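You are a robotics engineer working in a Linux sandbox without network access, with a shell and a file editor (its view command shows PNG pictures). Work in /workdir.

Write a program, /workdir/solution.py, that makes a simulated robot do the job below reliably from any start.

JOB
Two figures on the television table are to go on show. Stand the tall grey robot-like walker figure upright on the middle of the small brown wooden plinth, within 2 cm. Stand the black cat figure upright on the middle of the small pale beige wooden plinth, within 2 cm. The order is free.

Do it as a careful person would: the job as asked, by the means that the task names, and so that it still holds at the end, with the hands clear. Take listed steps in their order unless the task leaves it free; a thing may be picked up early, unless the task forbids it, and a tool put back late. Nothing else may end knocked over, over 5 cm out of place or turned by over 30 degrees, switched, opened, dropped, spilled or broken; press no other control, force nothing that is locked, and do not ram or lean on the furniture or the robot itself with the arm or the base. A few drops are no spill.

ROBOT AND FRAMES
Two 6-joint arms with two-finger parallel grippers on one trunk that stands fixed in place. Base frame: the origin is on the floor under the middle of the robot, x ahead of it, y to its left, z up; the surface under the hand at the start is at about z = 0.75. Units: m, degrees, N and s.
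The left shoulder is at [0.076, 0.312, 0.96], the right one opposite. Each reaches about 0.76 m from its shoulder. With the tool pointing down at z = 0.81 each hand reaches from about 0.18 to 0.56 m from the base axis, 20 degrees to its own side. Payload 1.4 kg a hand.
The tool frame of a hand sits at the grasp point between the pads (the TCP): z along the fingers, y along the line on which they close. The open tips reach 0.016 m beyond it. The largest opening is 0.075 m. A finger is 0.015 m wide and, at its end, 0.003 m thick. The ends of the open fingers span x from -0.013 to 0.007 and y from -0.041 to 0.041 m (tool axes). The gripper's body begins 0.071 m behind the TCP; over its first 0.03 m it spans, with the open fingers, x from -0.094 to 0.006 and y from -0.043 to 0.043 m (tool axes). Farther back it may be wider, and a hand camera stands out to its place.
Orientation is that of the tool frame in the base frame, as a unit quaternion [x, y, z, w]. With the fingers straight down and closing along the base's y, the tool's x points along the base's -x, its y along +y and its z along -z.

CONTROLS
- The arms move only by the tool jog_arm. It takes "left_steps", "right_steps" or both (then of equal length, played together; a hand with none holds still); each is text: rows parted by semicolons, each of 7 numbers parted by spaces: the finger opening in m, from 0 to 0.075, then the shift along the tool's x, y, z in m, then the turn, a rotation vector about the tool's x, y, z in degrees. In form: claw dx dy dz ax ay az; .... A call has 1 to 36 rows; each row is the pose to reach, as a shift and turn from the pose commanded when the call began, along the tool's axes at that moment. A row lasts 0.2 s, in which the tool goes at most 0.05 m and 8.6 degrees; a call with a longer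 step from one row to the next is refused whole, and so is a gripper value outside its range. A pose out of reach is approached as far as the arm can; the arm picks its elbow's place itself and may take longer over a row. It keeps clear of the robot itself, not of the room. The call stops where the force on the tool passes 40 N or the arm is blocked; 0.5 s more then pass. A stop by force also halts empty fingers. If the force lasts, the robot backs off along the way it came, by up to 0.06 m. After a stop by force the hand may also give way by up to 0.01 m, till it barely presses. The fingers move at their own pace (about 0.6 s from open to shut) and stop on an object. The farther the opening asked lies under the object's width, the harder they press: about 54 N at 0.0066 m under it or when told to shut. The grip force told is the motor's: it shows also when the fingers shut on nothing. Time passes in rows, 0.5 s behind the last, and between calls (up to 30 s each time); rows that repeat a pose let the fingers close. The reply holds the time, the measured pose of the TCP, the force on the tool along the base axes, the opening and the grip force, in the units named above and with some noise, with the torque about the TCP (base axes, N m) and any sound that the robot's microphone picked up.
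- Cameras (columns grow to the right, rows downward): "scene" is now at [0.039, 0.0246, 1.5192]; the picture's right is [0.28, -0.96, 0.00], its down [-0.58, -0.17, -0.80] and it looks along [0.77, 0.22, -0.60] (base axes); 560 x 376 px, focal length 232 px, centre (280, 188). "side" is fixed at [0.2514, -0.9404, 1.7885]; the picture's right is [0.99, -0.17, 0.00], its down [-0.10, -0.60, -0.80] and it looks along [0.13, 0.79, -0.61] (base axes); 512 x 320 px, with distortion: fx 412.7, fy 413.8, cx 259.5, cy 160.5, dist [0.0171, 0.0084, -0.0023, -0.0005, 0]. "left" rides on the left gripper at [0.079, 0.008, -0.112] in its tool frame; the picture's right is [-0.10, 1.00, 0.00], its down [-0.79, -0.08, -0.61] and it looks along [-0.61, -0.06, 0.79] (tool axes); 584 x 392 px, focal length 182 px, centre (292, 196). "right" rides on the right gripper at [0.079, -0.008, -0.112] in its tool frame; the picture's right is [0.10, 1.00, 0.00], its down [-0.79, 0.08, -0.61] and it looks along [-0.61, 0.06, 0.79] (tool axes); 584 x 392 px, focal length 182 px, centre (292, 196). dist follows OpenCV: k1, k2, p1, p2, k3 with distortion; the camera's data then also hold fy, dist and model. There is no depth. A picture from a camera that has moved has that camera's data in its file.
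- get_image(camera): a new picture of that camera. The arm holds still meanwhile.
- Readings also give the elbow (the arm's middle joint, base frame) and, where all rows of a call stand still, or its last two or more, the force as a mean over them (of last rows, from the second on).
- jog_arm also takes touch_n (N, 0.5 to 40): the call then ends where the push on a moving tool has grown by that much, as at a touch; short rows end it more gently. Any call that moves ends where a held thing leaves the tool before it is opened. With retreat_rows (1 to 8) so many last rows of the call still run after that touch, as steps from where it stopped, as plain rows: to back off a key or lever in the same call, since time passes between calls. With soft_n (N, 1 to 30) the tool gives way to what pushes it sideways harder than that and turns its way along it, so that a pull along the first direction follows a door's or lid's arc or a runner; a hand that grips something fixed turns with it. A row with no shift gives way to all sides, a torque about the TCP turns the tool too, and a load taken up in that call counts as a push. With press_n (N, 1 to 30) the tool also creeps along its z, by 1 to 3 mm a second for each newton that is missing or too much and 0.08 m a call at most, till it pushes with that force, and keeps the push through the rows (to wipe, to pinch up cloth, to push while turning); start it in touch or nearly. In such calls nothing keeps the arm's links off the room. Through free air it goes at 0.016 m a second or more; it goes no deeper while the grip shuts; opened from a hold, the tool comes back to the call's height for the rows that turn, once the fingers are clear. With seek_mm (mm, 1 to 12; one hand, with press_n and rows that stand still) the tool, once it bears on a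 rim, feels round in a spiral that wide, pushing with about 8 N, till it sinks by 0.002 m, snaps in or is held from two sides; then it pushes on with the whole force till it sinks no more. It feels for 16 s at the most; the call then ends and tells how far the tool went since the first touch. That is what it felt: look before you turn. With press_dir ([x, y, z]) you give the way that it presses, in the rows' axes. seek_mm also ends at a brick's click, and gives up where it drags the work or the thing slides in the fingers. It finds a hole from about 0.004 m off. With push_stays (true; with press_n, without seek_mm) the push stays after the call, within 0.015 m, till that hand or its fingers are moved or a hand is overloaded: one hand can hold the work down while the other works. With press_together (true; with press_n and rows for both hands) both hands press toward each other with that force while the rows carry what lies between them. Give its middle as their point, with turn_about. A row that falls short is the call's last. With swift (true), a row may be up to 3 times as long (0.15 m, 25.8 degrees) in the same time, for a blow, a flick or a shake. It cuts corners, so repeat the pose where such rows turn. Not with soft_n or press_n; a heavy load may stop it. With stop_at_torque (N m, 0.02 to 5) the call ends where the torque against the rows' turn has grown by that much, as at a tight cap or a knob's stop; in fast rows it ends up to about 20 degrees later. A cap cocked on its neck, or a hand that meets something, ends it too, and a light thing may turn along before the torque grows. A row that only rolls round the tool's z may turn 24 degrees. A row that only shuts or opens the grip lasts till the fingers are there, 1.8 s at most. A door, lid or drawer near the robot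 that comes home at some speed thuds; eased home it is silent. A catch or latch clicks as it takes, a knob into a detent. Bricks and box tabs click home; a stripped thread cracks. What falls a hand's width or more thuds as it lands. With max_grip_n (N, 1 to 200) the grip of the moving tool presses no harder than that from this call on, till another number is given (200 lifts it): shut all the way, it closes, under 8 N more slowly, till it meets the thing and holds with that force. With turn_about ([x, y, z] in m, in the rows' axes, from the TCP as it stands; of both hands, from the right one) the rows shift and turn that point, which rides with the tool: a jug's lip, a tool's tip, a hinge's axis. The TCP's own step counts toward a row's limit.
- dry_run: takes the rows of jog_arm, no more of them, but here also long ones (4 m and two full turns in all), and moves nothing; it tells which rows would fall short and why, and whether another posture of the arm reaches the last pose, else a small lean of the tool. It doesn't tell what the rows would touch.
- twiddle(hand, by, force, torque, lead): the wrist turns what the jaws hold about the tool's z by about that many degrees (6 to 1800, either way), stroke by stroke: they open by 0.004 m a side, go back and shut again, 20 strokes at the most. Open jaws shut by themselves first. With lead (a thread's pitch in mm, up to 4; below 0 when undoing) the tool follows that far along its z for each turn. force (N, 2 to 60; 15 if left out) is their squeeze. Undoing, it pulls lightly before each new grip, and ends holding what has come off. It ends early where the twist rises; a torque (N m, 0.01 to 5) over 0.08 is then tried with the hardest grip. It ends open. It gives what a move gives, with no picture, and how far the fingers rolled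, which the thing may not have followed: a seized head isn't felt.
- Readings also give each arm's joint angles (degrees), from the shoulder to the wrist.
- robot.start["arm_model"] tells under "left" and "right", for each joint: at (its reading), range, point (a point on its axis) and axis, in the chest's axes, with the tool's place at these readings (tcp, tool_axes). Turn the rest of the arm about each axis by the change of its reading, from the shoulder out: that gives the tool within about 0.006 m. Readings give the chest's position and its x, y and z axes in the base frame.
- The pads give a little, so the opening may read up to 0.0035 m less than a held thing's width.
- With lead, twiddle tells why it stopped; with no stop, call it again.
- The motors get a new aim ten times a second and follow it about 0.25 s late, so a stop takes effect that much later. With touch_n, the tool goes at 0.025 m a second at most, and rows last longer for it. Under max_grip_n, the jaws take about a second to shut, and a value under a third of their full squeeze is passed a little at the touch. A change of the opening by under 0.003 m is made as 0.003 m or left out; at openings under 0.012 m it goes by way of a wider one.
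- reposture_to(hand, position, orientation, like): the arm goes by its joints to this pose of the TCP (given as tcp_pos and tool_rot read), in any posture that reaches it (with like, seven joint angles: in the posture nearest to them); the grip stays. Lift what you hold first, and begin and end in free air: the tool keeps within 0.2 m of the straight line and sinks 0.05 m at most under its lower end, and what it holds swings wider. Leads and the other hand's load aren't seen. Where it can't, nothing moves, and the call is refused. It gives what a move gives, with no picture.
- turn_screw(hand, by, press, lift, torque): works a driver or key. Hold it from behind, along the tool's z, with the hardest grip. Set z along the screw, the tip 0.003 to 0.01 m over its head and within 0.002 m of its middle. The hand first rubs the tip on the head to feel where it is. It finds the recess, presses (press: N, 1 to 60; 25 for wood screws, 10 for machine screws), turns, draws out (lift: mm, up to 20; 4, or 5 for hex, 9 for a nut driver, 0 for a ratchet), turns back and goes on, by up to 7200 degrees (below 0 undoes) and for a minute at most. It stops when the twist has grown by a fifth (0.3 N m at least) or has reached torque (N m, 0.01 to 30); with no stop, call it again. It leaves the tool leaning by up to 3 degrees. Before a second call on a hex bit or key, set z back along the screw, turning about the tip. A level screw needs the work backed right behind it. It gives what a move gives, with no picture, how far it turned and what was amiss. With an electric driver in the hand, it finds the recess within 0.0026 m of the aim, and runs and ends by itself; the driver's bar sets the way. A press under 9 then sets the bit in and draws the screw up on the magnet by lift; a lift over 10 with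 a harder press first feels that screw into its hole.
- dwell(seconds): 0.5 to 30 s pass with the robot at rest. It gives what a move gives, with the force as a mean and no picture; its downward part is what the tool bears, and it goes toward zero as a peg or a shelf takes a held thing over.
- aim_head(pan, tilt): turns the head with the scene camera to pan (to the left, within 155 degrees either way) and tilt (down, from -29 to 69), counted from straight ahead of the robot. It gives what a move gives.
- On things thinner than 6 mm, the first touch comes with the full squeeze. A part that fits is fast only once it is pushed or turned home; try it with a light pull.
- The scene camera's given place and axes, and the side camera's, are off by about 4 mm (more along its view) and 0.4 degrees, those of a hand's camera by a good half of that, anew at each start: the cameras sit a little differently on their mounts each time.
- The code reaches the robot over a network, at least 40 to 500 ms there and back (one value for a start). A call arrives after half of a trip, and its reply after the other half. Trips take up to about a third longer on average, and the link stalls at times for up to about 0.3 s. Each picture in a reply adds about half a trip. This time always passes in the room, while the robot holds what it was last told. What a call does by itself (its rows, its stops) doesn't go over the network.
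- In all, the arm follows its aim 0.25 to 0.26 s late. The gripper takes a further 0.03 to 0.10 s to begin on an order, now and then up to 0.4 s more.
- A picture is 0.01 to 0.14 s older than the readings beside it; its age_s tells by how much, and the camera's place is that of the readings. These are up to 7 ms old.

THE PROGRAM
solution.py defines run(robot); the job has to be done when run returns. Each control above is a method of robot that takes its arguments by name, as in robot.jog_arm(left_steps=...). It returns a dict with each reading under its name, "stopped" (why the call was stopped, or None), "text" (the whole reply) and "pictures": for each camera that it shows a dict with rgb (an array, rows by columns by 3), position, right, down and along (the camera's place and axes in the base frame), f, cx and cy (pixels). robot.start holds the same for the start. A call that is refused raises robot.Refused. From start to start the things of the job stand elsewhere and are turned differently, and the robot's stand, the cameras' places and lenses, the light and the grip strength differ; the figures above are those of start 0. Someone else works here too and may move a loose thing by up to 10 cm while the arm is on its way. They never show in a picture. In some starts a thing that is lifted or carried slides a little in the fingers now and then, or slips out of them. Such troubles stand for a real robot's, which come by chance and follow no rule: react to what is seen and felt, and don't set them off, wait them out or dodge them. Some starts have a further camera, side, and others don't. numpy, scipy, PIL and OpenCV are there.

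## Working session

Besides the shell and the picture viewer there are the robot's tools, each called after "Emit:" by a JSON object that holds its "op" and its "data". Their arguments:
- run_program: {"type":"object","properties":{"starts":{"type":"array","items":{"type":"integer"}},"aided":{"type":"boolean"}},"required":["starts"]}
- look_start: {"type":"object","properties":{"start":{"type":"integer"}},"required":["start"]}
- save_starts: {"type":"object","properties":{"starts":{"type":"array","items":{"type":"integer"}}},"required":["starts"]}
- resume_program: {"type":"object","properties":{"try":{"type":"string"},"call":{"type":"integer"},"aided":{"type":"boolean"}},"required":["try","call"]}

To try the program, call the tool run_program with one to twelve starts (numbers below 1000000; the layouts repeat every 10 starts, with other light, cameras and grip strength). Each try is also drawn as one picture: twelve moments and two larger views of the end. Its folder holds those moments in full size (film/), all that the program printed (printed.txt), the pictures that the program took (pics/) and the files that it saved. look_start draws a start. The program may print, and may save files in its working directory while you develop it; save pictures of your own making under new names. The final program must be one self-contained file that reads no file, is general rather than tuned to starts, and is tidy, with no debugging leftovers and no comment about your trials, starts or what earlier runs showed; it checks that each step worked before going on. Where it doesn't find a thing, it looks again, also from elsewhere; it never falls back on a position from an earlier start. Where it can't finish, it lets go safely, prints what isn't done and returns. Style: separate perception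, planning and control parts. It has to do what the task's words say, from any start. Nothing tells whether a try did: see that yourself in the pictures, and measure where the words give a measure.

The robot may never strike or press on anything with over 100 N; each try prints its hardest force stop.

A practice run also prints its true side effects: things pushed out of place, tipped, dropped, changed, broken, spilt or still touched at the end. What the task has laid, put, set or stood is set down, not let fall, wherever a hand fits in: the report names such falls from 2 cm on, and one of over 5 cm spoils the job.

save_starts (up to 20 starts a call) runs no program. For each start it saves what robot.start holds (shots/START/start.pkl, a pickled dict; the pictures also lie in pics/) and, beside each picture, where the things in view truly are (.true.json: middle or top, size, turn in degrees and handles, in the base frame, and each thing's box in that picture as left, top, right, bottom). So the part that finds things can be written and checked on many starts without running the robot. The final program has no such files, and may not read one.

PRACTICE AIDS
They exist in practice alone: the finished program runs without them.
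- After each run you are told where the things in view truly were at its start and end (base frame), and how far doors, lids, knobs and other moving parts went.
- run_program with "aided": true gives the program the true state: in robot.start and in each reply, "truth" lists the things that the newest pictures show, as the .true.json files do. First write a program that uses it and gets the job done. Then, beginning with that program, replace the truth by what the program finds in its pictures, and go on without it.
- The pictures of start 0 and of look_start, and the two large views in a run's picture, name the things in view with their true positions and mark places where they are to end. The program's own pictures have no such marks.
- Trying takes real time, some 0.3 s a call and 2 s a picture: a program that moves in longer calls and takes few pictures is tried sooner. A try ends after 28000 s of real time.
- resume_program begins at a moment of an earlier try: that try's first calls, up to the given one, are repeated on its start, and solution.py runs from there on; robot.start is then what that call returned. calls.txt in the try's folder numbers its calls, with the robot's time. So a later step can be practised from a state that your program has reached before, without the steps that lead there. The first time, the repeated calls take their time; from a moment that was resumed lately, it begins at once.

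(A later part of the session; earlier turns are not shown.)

View /workdir/v/a.png

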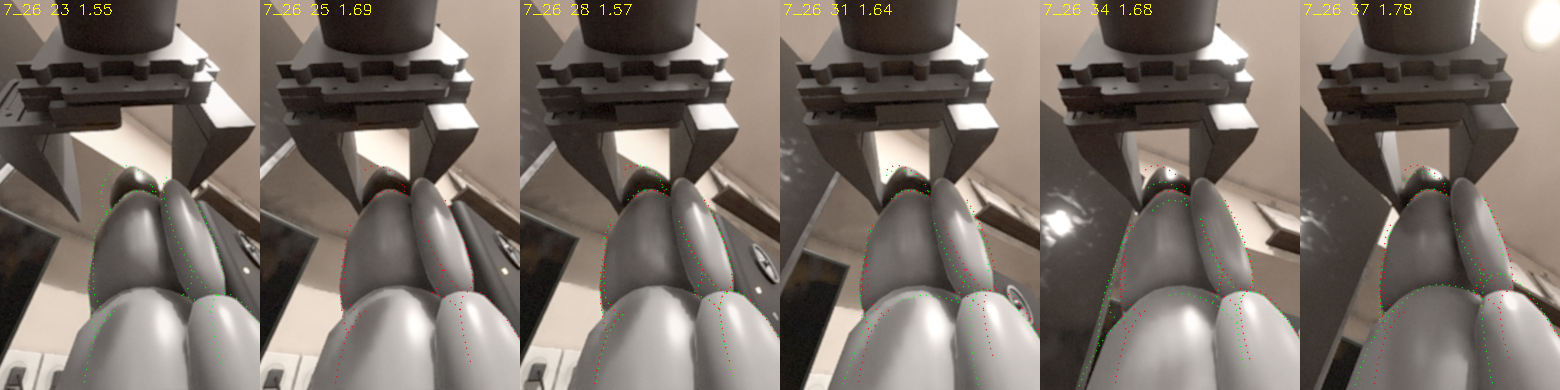

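```bash
cd /workdir; wc -l src/*.py; ls runs | tail -20
```

```text
   81 src/a_head.py
  125 src/b_shapes.py
   89 src/c_robot.py
  323 src/d_perception.py
  228 src/e_planning.py
  166 src/f_control.py
  317 src/g_task.py
 1329 total
016_start1
016_start12
016_start13
016_start20
016_start21
016_start22
016_start23
016_start24
016_start25
016_start26
016_start27
016_start28
017_start1
017_start22
017_start26
017_start28
017_start31
017_start36
017_start37
017_start46
```

```bash
cd /workdir; cat src/a_head.py; cut -c1-200 src/b_shapes.py | head -150
```

```text
"""Stand the grey walker on the brown plinth and the black cat on the beige plinth.

Perception fits shape models to the pictures of the head and hand cameras. Planning picks
the order, the hand, the grip and a way clear of the other things. Control closes the loop
round the soft joints. The task part takes each figure by its head and checks every step.
Lengths are in metres and angles in degrees; a pose is a 4 x 4 matrix in the base frame.
"""
import itertools
from collections import namedtuple

import cv2
import numpy as np
from scipy.spatial import ConvexHull
from scipy.spatial.transform import Rotation

TABLE_Z = 0.955
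PLINTH_HEIGHT = 0.022
UP = np.array([0.0, 0.0, 1.0])
SIDE = {"left": 1, "right": -1}


# ======================================================================================
# Geometry
# ======================================================================================

def turn(axis, degrees):
    c, s = np.cos(np.radians(degrees)), np.sin(np.radians(degrees))
    return np.array({"x": [[1, 0, 0], [0, c, -s], [0, s, c]],
                     "y": [[c, 0, s], [0, 1, 0], [-s, 0, c]],
                     "z": [[c, -s, 0], [s, c, 0], [0, 0, 1]]}[axis])


def frame(position, rotation=np.eye(3)):
    pose = np.eye(4)
    pose[:3, :3], pose[:3, 3] = rotation, position
    return pose


def place(pose, points):
    return np.asarray(points) @ pose[:3, :3].T + pose[:3, 3]


def shifted(pose, shift):
    return frame(pose[:3, 3] + shift, pose[:3, :3])


def rotation_vector(rotation):
    return Rotation.from_matrix(rotation).as_rotvec(degrees=True)


def heading(vector):
    return np.degrees(np.arctan2(vector[1], vector[0]))


def lean(pose):
    """Angle between a thing's own axis and the vertical."""
    return np.degrees(np.arccos(np.clip(pose[2, 2], -1, 1)))


def apart(a, b):
    """Horizontal distance between two poses."""
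    return np.linalg.norm(a[:2, 3] - b[:2, 3])


def levelling(pose):
    """The least rotation that stands a thing upright."""
    return Rotation.align_vectors([UP], [pose[:3, 2]])[0].as_matrix()


def between(a, b, share):
    twist = Rotation.from_rotvec(share * rotation_vector(b[:3, :3] @ a[:3, :3].T), degrees=True)
    return frame(a[:3, 3] + share * (b[:3, 3] - a[:3, 3]), twist.as_matrix() @ a[:3, :3])


def line(a, b, step):
    """Poses from just after a up to b, at most one step apart, where 2 degrees count as 0.01 m."""
    angle = np.linalg.norm(rotation_vector(b[:3, :3] @ a[:3, :3].T))
    count = int(max(np.linalg.norm(b[:3, 3] - a[:3, 3]), angle / 200) / step) + 1
    return [between(a, b, (k + 1) / count) for k in range(count)]


# ======================================================================================
# Shapes of the things: convex parts in millimetres, x to the front, z up from the foot
# ======================================================================================

def ball(count):
    k = np.arange(count) + 0.5
    z, angle = 1 - 2 * k / count, k * np.pi * (3 - np.sqrt(5))
    return np.c_[np.sqrt(1 - z * z) * np.cos(angle), np.sqrt(1 - z * z) * np.sin(angle), z]


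def blob(centre, radii, squareness=2):
    points = ball(260)
    return centre + radii * points / np.linalg.norm(points, squareness, axis=1, keepdims=True)


def rod(start, end, start_radius, end_radius):
    return np.vstack([start + start_radius * ball(60), end + end_radius * ball(60)])


def disc(radius, height):
    angles = np.linspace(0, 2 * np.pi, 48, endpoint=False)
    return np.array([[radius * np.cos(a), radius * np.sin(a), z] for a in angles for z in (0, height)])


def box(length, width, height):
    return np.array(list(itertools.product((-length / 2, length / 2), (-width / 2, width / 2), (0, height))))


def pair(colour, points):
    return [(colour, points), (colour, points * [1, -1, 1])]


def outside(excess):
    return np.linalg.norm(np.maximum(excess, 0), axis=1) + np.minimum(excess.max(1), 0)


Part = namedtuple("Part", "colour points exposed")

# A way to hold a figure: a point in its own frame, where that is to sit in the tool's frame,
# the opening that grips it there, and the slope of the fingers.
Handle = namedtuple("Handle", "point seat squeeze pitch")


def handles(point, seat, squeeze, pitches):
    return [Handle(np.array(point) / 1000, np.array(seat) / 1000, squeeze / 1000, pitch) for pitch in pitches]


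class Shape:
    """A thing made of convex parts, the first of which is its foot."""

    def __init__(self, name, parts, least_score, symmetry=360):
        self.name, self.symmetry, self.least_score = name, symmetry, least_score
        clouds = [points / 1000 for _, points in parts]
        walls = [ConvexHull(cloud).equations for cloud in clouds]
        self.parts = []
        for (colour, _), cloud in zip(parts, clouds):
            buried = [(cloud @ wall[:, :3].T + wall[:, 3]).max(1) < -0.001 for wall in walls]
            self.parts.append(Part(colour, cloud, ~np.any(buried, axis=0)))
        points = np.vstack(clouds)
        self.height = points[:, 2].max()
        self.radius = np.hypot(points[:, 0], points[:, 1]).max()
        self.hull = points[ConvexHull(points).vertices]

    def distance(self, points):
        """Signed distance of points, given in its own frame, from the box that holds it."""
        low, high = self.hull.min(0), self.hull.max(0)
        return outside(np.maximum(low - points, points - high))


class Figure(Shape):
    """A shape with a weight, and with handles to carry it by, best first."""

    def __init__(self, name, parts, least_score, weight, handles):
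        super().__init__(name, parts, least_score)
        self.weight, self.handles = weight, handles
        self.spheres = np.array([[0, 0, z, self.radius] for z in np.linspace(0.05, self.height - 0.06, 3)]
                                + [[x, y, 0.01, 0.01] for x, y, _ in disc(0.032, 0)[::12]] + [[0, 0, 0.01, 0.01]])

    def distance(self, points):
        """Signed distance of points, given in its own frame, from the cylinder that holds it."""
        x, y, z = points.T
        return outside(np.c_[np.hypot(x, y) - self.radius, np.maximum(-z, z - self.height)])


CAT = Figure("cat", [
    ("wood", disc(37, 5.5)),
    ("black", blob([-6, 0, 37], [26, 25, 35])),
    ("black", blob([5, 0, 79], [20, 20, 32])),
    ("black", blob([11, 0, 119], [22, 25, 21])),
    *pair("black", rod([7, 13, 130], [8, 16.5, 153], 7, 1)),
    *pair("yellow", blob([29, 12, 124], [3.5, 5, 5.5])),
    *pair("black", blob([31, 5.5, 109], [5, 7, 5])),
    *pair("white", rod([33, 12, 109], [30, 35, 110], 1.5, 4)),
    *pair("black", blob([20, 10, 37.5], [8, 8, 31])),
    *pair("black", blob([25, 10.5, 11.5], [10, 7.5, 6.5])),
    *pair("black", blob([1, 20, 22], [20, 9.5, 16])),
    ("black", rod([-27, 2, 13], [-32, 27, 24], 4.5, 4.5)),
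    ("black", rod([-29, 27, 25], [-21, 35, 55], 4.5, 4.5)),
    ("black", rod([-21, 35, 55], [-16, 35, 77], 4, 4))],
    least_score=1.1, weight=1.7,
    handles=handles([6, 0, 94], [-3, 0, -7], 29, (25, 32, 20)) + handles([11, 0, 119], [-7, 0, -6], 36, (10, 3)))

WALKER = Figure("walker", [
    ("black", disc(40, 4)),
    *pair("taupe", blob([11, 17, 11], [17, 10, 6])),
    ("grey", blob([0, 0, 55.5], [21, 33.5, 42.5], 3)),
    ("grey", blob([0, 0, 124], [17.5, 27, 30], 4)),
    *pair("grey", blob([0, 37, 120], [8.5, 7, 31])),
    *pair("grey", blob([0, 38, 62], [8, 7.5, 27], 2.5)),
    ("taupe", blob([0, 0, 170.5], [17.3, 17.3, 17.5], 3)),
    ("yellow", blob([19, 0, 175], [4.5, 12, 3.5], 3))],
    least_score=1.35, weight=3.5, handles=handles([0, 0, 170.5], [-2, 0, -6], 27, (12, 6, 0, 20, -6)))

BROWN_PLINTH = Shape("brown plinth", [("brown", box(50, 50, 22))], 1.7, symmetry=90)
BEIGE_PLINTH = Shape("beige plinth", [("beige", box(50, 50, 22))], 1.8, symmetry=90)
LOUDSPEAKER = Shape("loudspeaker", [("black", box(160, 140, 204))], 1.4, symmetry=180)
CARD = Shape("tent card", [("grey", box(36, 55, 47) * np.tile([[1, 1, 1], [0.05, 1, 1]], (4, 1)))], 2.2, symmetry=180)
PLINTH_OF = {WALKER: BROWN_PLINTH, CAT: BEIGE_PLINTH}


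def without(things, *shapes):
    """`things` maps shapes to their poses."""
    return {shape: pose for shape, pose in things.items() if shape not in shapes}
```

```bash
cd /workdir; cat src/c_robot.py
```

```text
# ======================================================================================
# Shape and kinematics of the arms
# ======================================================================================

UPPER_ARM, FOREARM, WRIST = np.array([0, 0, 0.264]), np.array([0.245, 0, 0.06]), np.array([0.074, 0, 0])
WRIST_TO_TCP = np.array([0.044, 0, 0.1663])
LOWEST, HIGHEST = np.array([-146, -86, 20, -87, 4, -116]), np.array([171, 116, 172, 87, 176, 116])
OPEN = 0.075

# Spheres (x, y, z, radius) in the tool frame: open fingers, body, camera boom and camera.
HAND_SPHERES = np.array(
    [[x, side * y, z, radius] for side in (1, -1) for x, y, z, radius in
     [(-0.002, 0.04, 0.008, 0.009), (-0.008, 0.044, -0.016, 0.015), (-0.012, 0.05, -0.048, 0.022),
      (-0.05, 0.05, -0.052, 0.026), (-0.02, 0.03, -0.08, 0.028), (-0.068, 0.03, -0.08, 0.028)]]
    + [[-0.044, 0, -0.12, 0.034], [-0.044, 0, -0.166, 0.038], [-0.11, 0, -0.166, 0.04],
       [0.005, 0, -0.13, 0.014], [0.03, 0, -0.128, 0.014], [0.055, 0, -0.126, 0.014], [0.0875, 0, -0.123, 0.024]])


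def shoulder(hand):
    return np.array([0.06, 0.3 * SIDE[hand], 0.96])


def tool_rotation(azimuth, pitch):
    """Fingers pointing along `azimuth` and down by `pitch`, closing horizontally."""
    return turn("z", azimuth) @ turn("y", 90 + pitch)


def linkage(hand, joints):
    """The tool's pose, and the places of the shoulder, the elbow and the two wrist joints."""
    swing = turn("z", -SIDE[hand] * joints[0])
    points, pitch = [shoulder(hand) + 0.02 * swing[:, 0]], 0
    for link, bend in ((UPPER_ARM, joints[1]), (FOREARM, joints[2] - 90), (WRIST, joints[3])):
        pitch += bend
        points.append(points[-1] + swing @ turn("y", pitch) @ link)
    rotation = (swing @ turn("y", pitch) @ turn("z", SIDE[hand] * (joints[4] - 90))
                @ turn("x", -SIDE[hand] * joints[5]) @ turn("y", 90))
    return frame(points[-1] + rotation @ WRIST_TO_TCP, rotation), np.array(points)


def forward(hand, joints):
    return linkage(hand, joints)[0]


def inverse(hand, pose):
    """Elbow-up joint angles that give this tool pose, or None if it is out of reach."""
    wrist = place(pose, -WRIST_TO_TCP) - shoulder(hand)
    swing = heading(wrist)
    rotation, wrist = turn("z", -swing) @ pose[:3, :3], turn("z", -swing) @ wrist
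    pitch = np.degrees(np.arctan2(-rotation[2, 2], rotation[0, 2]))
    yaw = np.degrees(np.arcsin(np.clip(rotation[1, 2], -1, 1)))
    rolled = (turn("y", pitch) @ turn("z", yaw)).T @ rotation @ turn("y", -90)
    out, _, up = wrist - [0.02, 0, 0] - turn("y", pitch) @ WRIST
    span, upper, fore = np.hypot(out, up), np.linalg.norm(UPPER_ARM), np.linalg.norm(FOREARM)
    if not 0.1 < span < upper + fore:
        return None
    rise = np.arctan2(up, out) + np.arccos((upper ** 2 + span ** 2 - fore ** 2) / (2 * upper * span))
    slope = np.arctan2(FOREARM[2], FOREARM[0]) - np.arctan2(up - upper * np.sin(rise), out - upper * np.cos(rise))
    rise, slope, side = np.degrees(rise), np.degrees(slope), SIDE[hand]
    joints = np.array([-side * swing, 90 - rise, slope + rise, pitch - slope, 90 + side * yaw,
                       -side * heading(rolled[1:, 1])])
    return joints if ((joints > LOWEST) & (joints < HIGHEST)).all() else None


def moved_spheres(pose, spheres):
    return np.c_[place(pose, spheres[:, :3]), spheres[:, 3]]


def arm_spheres(hand, joints):
    """Spheres that cover the arm from the elbow on, in the base frame."""
    pose, points = linkage(hand, joints)
    links = np.vstack([np.linspace(points[1], points[2], 7), points[2:].mean(0)])
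    return np.vstack([moved_spheres(pose, HAND_SPHERES), np.c_[links, np.full(len(links), 0.04)]])


def arm_screens(hand, joints):
    """Convex point sets that cover the arm as a camera sees it from outside."""
    points = linkage(hand, joints)[1]
    upper_arm = np.vstack([points[0] + 0.04 * ball(20), points[1] + 0.055 * ball(20)])
    return [sphere[:3] + (sphere[3] + 0.004) * ball(30) for sphere in arm_spheres(hand, joints)] + [upper_arm]


def finger_screens(pose, gap):
    """Convex point sets that cover the gripper as its own camera sees it."""
    finger = np.array([[0.008, -0.001, 0.018], [-0.008, -0.001, 0.018], [0.008, 0.005, 0.018],
                       [0.012, -0.001, -0.05], [0.012, 0.034, -0.06], [-0.07, -0.001, -0.06]]) + [0, gap / 2, 0]
    body = np.array(list(itertools.product((-0.094, 0.008), (-0.07, 0.07), (-0.1, -0.05))))
    return [place(pose, points) for points in (finger, finger * [1, -1, 1], body)]
```

```bash
cd /workdir; cat src/d_perception.py
```

```text
# ======================================================================================
# Perception: evidence in a picture, and the poses of the things that explain it
# ======================================================================================

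# Each colour: ranges of the green level, of log(red / green) and of log(green / blue).
COLOURS = {
    "black": ((14, 100), (-0.15, 0.15), (-0.15, 0.13)),
    "grey": ((85, 300), (-0.12, 0.10), (-0.12, 0.10)),
    "taupe": ((30, 170), (-0.05, 0.22), (-0.03, 0.22)),
    "white": ((90, 300), (-0.15, 0.20), (-0.15, 0.25)),
    "yellow": ((80, 300), (-0.20, 0.35), (0.30, 2.50)),
    "wood": ((42, 170), (0.20, 0.52), (0.18, 0.60)),
    "brown": ((32, 135), (0.21, 0.68), (0.13, 0.62)),
    "beige": ((80, 300), (-0.08, 0.32), (0.11, 0.75)),
}
SHADED_COLOURS = {**COLOURS, "grey": ((32, 300), (-0.12, 0.08), (-0.12, 0.08))}  # as seen from low down
SMALL_MARKS = ("yellow", "white")
DIRECTIONS = 12
LAYER = {colour: DIRECTIONS + k for k, colour in enumerate(COLOURS)}
GRAIN = DIRECTIONS + len(COLOURS)
BACKGROUND, HIDDEN = 254, 255

Template = namedtuple("Template", "points layers weights shown")
Sighting = namedtuple("Sighting", "pose score shown")


def band(value, low, high, softness):
    return np.clip(np.minimum(value - low, high - value) / softness + 0.5, 0, 1)


def colour_layers(image, colours):
    """How well each pixel matches each colour, once the camera's cast is taken out."""
    logs = np.log(image + 8)
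    level, warm, yellow = image[..., 1], logs[..., 0] - logs[..., 1], logs[..., 1] - logs[..., 2]
    neutral = (level > 35) & (level < 215) & (np.abs(warm) < 0.25) & (np.abs(yellow) < 0.2)
    if neutral.sum() > 500:
        warm = warm - np.percentile(warm[neutral], 20)
        yellow = yellow - np.percentile(yellow[neutral], 20)
    return [band(np.log(level + 1), np.log(levels[0]), np.log(levels[1]), 0.4)
            * band(warm, *warms, 0.12) * band(yellow, *yellows, 0.12)
            for levels, warms, yellows in colours.values()]


def edge_layers(image):
    """Contrast across each direction, and last the contrast across any."""
    scale = 8 * (cv2.GaussianBlur(image, (0, 0), 2.5) + 12)
    dx, dy = cv2.Sobel(image, -1, 1, 0) / scale, cv2.Sobel(image, -1, 0, 1) / scale
    xx, xy, yy = (dx * dx).mean(2), (dx * dy).mean(2), (dy * dy).mean(2)
    strength = np.log1p(np.sqrt(xx + yy) / 0.03)
    cos, sin = (xx - yy) / (xx + yy + 1e-6), 2 * xy / (xx + yy + 1e-6)
    angles = np.linspace(0, 2 * np.pi, DIRECTIONS, endpoint=False)
    return [strength * np.maximum(0, cos * np.cos(a) + sin * np.sin(a)) for a in angles], strength


class View:
    """One picture with its camera. `screens` are convex point sets of the robot that hide things."""

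    def __init__(self, picture, screens=(), colours=COLOURS):
        self.eye = np.array(picture["position"], float)
        self.axes = np.array([picture["right"], picture["down"], picture["along"]], float)
        self.focal, self.centre = picture["f"], np.array([picture["cx"], picture["cy"]]) - 0.5
        self.rows, self.columns = picture["rgb"].shape[:2]
        image = picture["rgb"].astype(np.float32)
        if "dist" in picture:
            lens, ideal = (np.array([[self.focal, 0, self.centre[0]], [0, fy, self.centre[1]], [0, 0, 1]])
                           for fy in (picture["fy"], self.focal))
            image = cv2.undistort(image, lens, np.array(picture["dist"]), None, ideal)
        image = cv2.GaussianBlur(image, (0, 0), 0.6)
        edges, grain = edge_layers(image)
        self._layers = {0: np.array(edges + colour_layers(image, colours) + [grain], np.float32)}
        self.screened = np.zeros((2 * self.rows, 2 * self.columns), np.uint8)
        for points in screens:
            if ((points - self.eye) @ self.axes[2]).min() > 0.01:
                self._paint(self.screened, cv2.convexHull(self.pixels(points).astype(np.float32))[:, 0], 1)

    def pixels(self, points):
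        local = (points - self.eye) @ self.axes.T
        return self.centre + self.focal * local[..., :2] / np.maximum(local[..., 2:], 0.01)

    def rays(self, pixels):
        """Directions through pixels, scaled to a depth of one."""
        return np.c_[(pixels - self.centre) / self.focal, np.ones(len(pixels))] @ self.axes

    def layers(self, blur):
        if blur not in self._layers:
            self._layers[blur] = np.array([cv2.GaussianBlur(layer, (0, 0), blur) for layer in self._layers[0]])
        return self._layers[blur]

    @staticmethod
    def _paint(labels, outline, label):
        cv2.fillConvexPoly(labels, np.round((2 * outline + 0.5) * 16).astype(np.int32), label, shift=4)

    def _label_at(self, labels, pixels):
        inside = ((pixels > 2) & (pixels < [self.columns - 3, self.rows - 3])).all(1)
        column, row = np.round(2 * pixels * inside[:, None] + 0.5).astype(int).T
        return np.where(inside, labels[row, column], HIDDEN)

    def template(self, shape, pose, others=None, samples=150, screens=True):
        """Points of a thing at about this pose, each with the evidence that it should show."""
        drawn = []
        for thing, at in [(shape, pose)] + [item for item in (others or {}).items() if item[0] is not shape]:
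            foot_seen_from_above = (self.eye - at[:3, 3]) @ at[:3, 2] > 0
            for k, part in enumerate(thing.parts):
                points = place(at, part.points)
                pixels = self.pixels(points)
                rim = cv2.convexHull(pixels.astype(np.float32), returnPoints=False)[:, 0]
                distance = np.linalg.norm(points.mean(0) - self.eye) + 0.04 * (k == 0 and foot_seen_from_above)
                if thing is shape or ((points - self.eye) @ self.axes[2]).min() > 0.01:
                    drawn.append((distance, k if thing is shape else HIDDEN, rim, pixels[rim]))
        labels = np.full(self.screened.shape, BACKGROUND, np.uint8)
        for _, label, _, outline in sorted(drawn, key=lambda item: -item[0]):
            self._paint(labels, outline, label)
        if screens:
            labels[self.screened > 0] = HIDDEN

        whole = cv2.convexHull(self.pixels(place(pose, shape.hull)).astype(np.float32))[:, 0]
        low, high = np.maximum(whole.min(0), 0), np.minimum(whole.max(0), [self.columns, self.rows])
        if (high - low < 4).any():
            return None
        spacing = max(1.0, np.sqrt(np.prod(high - low) / (2 * samples)))
        to_own = np.linalg.inv(pose)
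        depths = np.array([(place(pose, part.points.mean(0)) - self.eye) @ self.axes[2] for part in shape.parts])
        colours = np.array([LAYER[part.colour] for part in shape.parts])

        def lifted(pixels, depth):
            return place(to_own, self.eye + self.rays(pixels) * np.reshape(depth, (-1, 1)))

        edges, rings, rim_count = [], [], 0
        for _, k, rim, outline in (item for item in drawn if item[1] != HIDDEN):
            part, sides = shape.parts[k], np.roll(outline, -1, 0) - outline
            lengths = np.linalg.norm(sides, axis=1) + 1e-9
            way = np.arange(0, lengths.sum(), spacing)
            side = np.searchsorted(np.cumsum(lengths), way, "right")
            share = ((way - np.cumsum(lengths)[side]) / lengths[side] + 1)[:, None]
            pixels = outline[side] + share * sides[side]
            start, end = rim[side], np.roll(rim, -1)[side]
            points = part.points[start] + share * (part.points[end] - part.points[start])
            normals = np.c_[sides[side, 1], -sides[side, 0]] / lengths[side, None]
            inner, outer = (self._label_at(labels, pixels + d * normals) for d in (-0.7, 1.2))
            exposed = part.exposed[start] & part.exposed[end]
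            rim_count += (exposed & ((inner == k) | (inner == HIDDEN))).sum()
            kept = exposed & (inner == k) & (outer != HIDDEN)
            direction = np.round(np.arctan2(normals[:, 1], normals[:, 0]) / np.pi * DIRECTIONS) % DIRECTIONS
            crease = np.append(colours, -1)[np.minimum(outer, len(colours))] == colours[k]
            edges.append(np.c_[points, direction, np.where(crease, 0.35, 1.0)][kept])
            beyond = pixels + (1.5 + spacing / 2) * normals
            kept &= self._label_at(labels, beyond) == BACKGROUND
            depth = (place(pose, points[kept]) - self.eye) @ self.axes[2]
            rings.append(np.c_[lifted(beyond[kept], depth), np.tile([colours[k], 1.0], (kept.sum(), 1))])
        edges, rings = np.vstack(edges), np.vstack(rings)

        grid = np.stack(np.meshgrid(*(np.arange(a, b, spacing) for a, b in zip(low, high))), -1).reshape(-1, 2)
        owner = self._label_at(labels, grid)
        grid, owner = grid[owner < BACKGROUND], owner[owner < BACKGROUND]
        if len(edges) < 15 or len(grid) < 15:
            return None
        mark = np.isin(colours[owner], [LAYER[colour] for colour in SMALL_MARKS])
        fill = np.c_[lifted(grid, depths[owner]), colours[owner], np.where(mark, 3.0, 1.0)]
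        core = np.all([self._label_at(labels, grid + d) == owner for d in 2 * np.r_[np.eye(2), -np.eye(2)]], axis=0)
        smooth = np.c_[fill[core, :3], np.tile([GRAIN, 1.0], (core.sum(), 1))]

        groups = [(edges, 1.0), (fill, 1.0), (rings, -0.6), (smooth, -0.4)]
        rows = np.vstack([rows * [1, 1, 1, 1, weight / rows[:, 4].sum()] for rows, weight in groups if len(rows)])
        return Template(rows[:, :3], rows[:, 3], rows[:, 4], len(edges) / rim_count)

    def scores(self, template, positions, rotations, blur):
        """How well the picture bears out the template at each of many poses."""
        turned = np.swapaxes(self.axes @ rotations, -1, -2).astype(np.float32)
        origins = ((positions - self.eye) @ self.axes.T).astype(np.float32)
        local = template.points.astype(np.float32) @ turned + origins[:, None]
        zoom = np.float32(self.focal) / np.maximum(local[..., 2], np.float32(0.01))
        columns = np.clip(local[..., 0] * zoom + np.float32(self.centre[0]), 0, self.columns - 1)
        rows = np.clip(local[..., 1] * zoom + np.float32(self.centre[1]), 0, self.rows - 1)
        rows += (template.layers * self.rows).astype(np.float32)
        values = cv2.remap(self.layers(blur).reshape(-1, self.columns), columns, rows, cv2.INTER_LINEAR)
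        return values @ template.weights.astype(np.float32)


def fit(view, shape, guess, doubt, blurs, others=None, pivot=None, spin=20.0, draws=500):
    """The best pose near a guess, by the cross-entropy method, or None if nothing of it shows.

    `doubt` holds the standard deviations of a shift and of a turn about `pivot`, along and about
    the base axes; `spin` is that of a turn of the thing about its own axis.
    """
    pivot = guess[:3, 3] if pivot is None else pivot
    scale = np.r_[doubt, spin]

    def poses(steps):
        steps = steps * scale
        swing = Rotation.from_rotvec(steps[:, 3:6], degrees=True).as_matrix()
        own = Rotation.from_rotvec(steps[:, 6:] * UP, degrees=True).as_matrix()
        return pivot + swing @ (guess[:3, 3] - pivot) + steps[:, :3], swing @ guess[:3, :3] @ own

    random = np.random.default_rng(0)
    mean, spread, pose = np.zeros(7), np.eye(7), guess
    for blur in blurs:
        template = view.template(shape, pose, others)
        if template is None:
            return None
        for _ in range(5):
            steps = random.multivariate_normal(mean, spread, draws)
            merit = view.scores(template, *poses(steps), blur) - 0.005 * (steps ** 2).sum(1)
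            best = steps[np.argsort(-merit)[:draws // 12]]
            mean, spread = best.mean(0), 1.3 * np.cov(best.T) + 0.1 * spread
        spread = 2 * spread + 0.003 * np.eye(7)
        pose = frame(*(item[0] for item in poses(mean[None])))
    return rate(view, shape, pose, others)


def rate(view, shape, pose, others=None):
    """The sighting of a thing at exactly this pose."""
    template = view.template(shape, pose, others)
    if template is None:
        return None
    filling = template._replace(weights=np.maximum(template.weights, 0) * (template.layers >= DIRECTIONS))
    score, colour = (view.scores(t, pose[None, :3, 3], pose[:3, :3], 0)[0] for t in (template, filling))
    return Sighting(pose, float(score * min(1, 0.3 + 1.5 * colour)), template.shown)


def find_close_up(view, figure, guesses, pivot, shift, swing):
    """The pose of a figure in a hand's picture, or None. It has to fit the better the farther it is from
    the guesses, of which the first is the likeliest."""
    head = [0, 0, 0.8 * figure.height]

    def merit(seen):
        if seen is None:
            return -np.inf
        return seen.score - min(8 * np.linalg.norm(place(seen.pose, head) - place(guess, head)) + 0.08 * (k > 0)
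                                for k, guess in enumerate(guesses))

    def best_from(starts):
        return max((fit(view, figure, start, np.repeat([shift, swing], 3), (4, 2, 1, 0), pivot=pivot, spin=8)
                    for start in starts), key=merit)

    offsets = [k * 0.012 * view.axes[0] for k in range(-2, 3)] + [0.015 * UP, -0.015 * UP]
    seen = best_from([shifted(guesses[0], offset) for offset in offsets] + guesses[1:])
    if seen:
        seen = max(seen, best_from(seen.pose @ frame([0, 0, 0], turn("z", yaw)) for yaw in (0, 12, -12)), key=merit)
    return seen.pose if merit(seen) > 0.8 * figure.least_score else None


def slid_poses(pose, tool):
    """A held figure's pose, and those that it may have after sliding down between the fingers."""
    swings = [tool @ frame([0, 0, 0], turn(axis, angle)) @ np.linalg.inv(tool)
              for axis, angle in (("y", 0), ("y", 14), ("y", -14), ("z", 12), ("z", -12))]
    return [pose] + [swing @ shifted(pose, -drop * UP) for drop in (0.02, 0.038) for swing in swings]


def search(view, shape, area, height, others=None, candidates=4):
    """Sightings, best first, of a thing standing at `height` within area = (x0, x1, y0, y1)."""
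    lines = [np.arange(low, high, 0.006) for low, high in (area[:2], area[2:])]
    peaks = []
    for xs, ys in itertools.product(*(np.array_split(values, len(values) // 44 + 1) for values in lines)):
        positions = np.stack(np.meshgrid(xs, ys, [height]), -1).reshape(-1, 3)
        for yaw in np.arange(0, shape.symmetry, 30):
            template = view.template(shape, frame(positions.mean(0), turn("z", yaw)), samples=60, screens=False)
            if template is not None:
                scores = view.scores(template, positions, turn("z", yaw), 1)
                peaks += [(scores[k], yaw, positions[k]) for k in np.argsort(-scores)[:40]]
    spots, tried = [], []
    for _, yaw, position in sorted(peaks, key=lambda peak: -peak[0]):
        near = [other for other, spot in tried if np.linalg.norm(spot - position) < 0.03]
        if not near and len(spots) < candidates:
            spots.append(position)
        elif not (np.linalg.norm(spots[0] - position) < 0.02 and len(near) < 3
                  and all(45 < (yaw - other) % 360 < shape.symmetry - 45 for other in near)):
            continue
        tried.append((yaw, position))
    found = [fit(view, shape, frame(position, turn("z", yaw)), [0.01, 0.01, 0, 0, 0, 0], (1, 0), others, draws=200)
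             for yaw, position in tried]
    return sorted((seen for seen in found if seen), key=lambda seen: -seen.score)


def find(view, shape, area, others, least_shown=0.3):
    """The pose of a thing that stands free on the table within the area, or None."""
    for seen in search(view, shape, area, TABLE_Z, others):
        free = all(apart(seen.pose, pose) > 0.04 or pose[2, 3] > TABLE_Z + 0.015 for pose in others.values())
        if seen.score > shape.least_score and seen.shown > least_shown and free:
            return seen.pose
    return None


def find_again(view, shape, pose, others):
    """The pose of a thing that stood at `pose`: that one while it is hidden, None if it is gone."""
    seen = fit(view, shape, pose, [0.004, 0.004, 0, 0, 0, 0], (1, 0), others, spin=5, draws=200)
    if seen and seen.shown > 0.7 and seen.score > shape.least_score:
        return seen.pose
    x, y = pose[:2, 3]
    found = find(view, shape, (x - 0.12, x + 0.12, y - 0.12, y + 0.12), others, least_shown=0.7)
    if found is not None and apart(found, pose) > 0.01:
        return found
    return None if seen and seen.shown > 0.7 and seen.score < 0.6 * shape.least_score else pose


def find_leaning(view, figure, plinth, others):
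    """The pose of a figure that leans with its foot on the edge of this plinth, if it does."""
    x, y = plinth[:2, 3]
    area, half = (x - 0.12, x + 0.12, y - 0.12, y + 0.12), np.array([0, 0, figure.height / 2])
    upright = search(view, figure, area, TABLE_Z, others, candidates=1)
    if not upright:
        return None
    middle = place(upright[0].pose, half) + 0.008 * UP
    away = turn("z", heading(middle - plinth[:3, 3]))
    rotations = [away @ turn("y", 22) @ turn("z", yaw) for yaw in range(0, 360, 40)]
    found = [fit(view, figure, frame(middle - rotation @ half, rotation), [0.01, 0.01, 0.001, 6, 6, 0], (2, 1, 0),
                 others, pivot=middle, draws=300) for rotation in rotations]
    seen = max((seen for seen in found if seen), key=lambda seen: seen.score, default=None)
    if seen and seen.score > max(figure.least_score, upright[0].score) + 0.15 and lean(seen.pose) > 12:
        return seen.pose
    return None


def find_on_plinth(view, figure, things):
    """The pose of a figure that stands on its plinth, if it does, given where the plinth was."""
    plinth = things[PLINTH_OF[figure]]
    x, y = plinth[:2, 3]
    area = (x - 0.03, x + 0.03, y - 0.03, y + 0.03)
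    for seen in search(view, figure, area, TABLE_Z + PLINTH_HEIGHT, without(things, figure), candidates=1):
        if seen.score > figure.least_score and apart(seen.pose, plinth) < 0.03:
            return seen.pose
    return None
```

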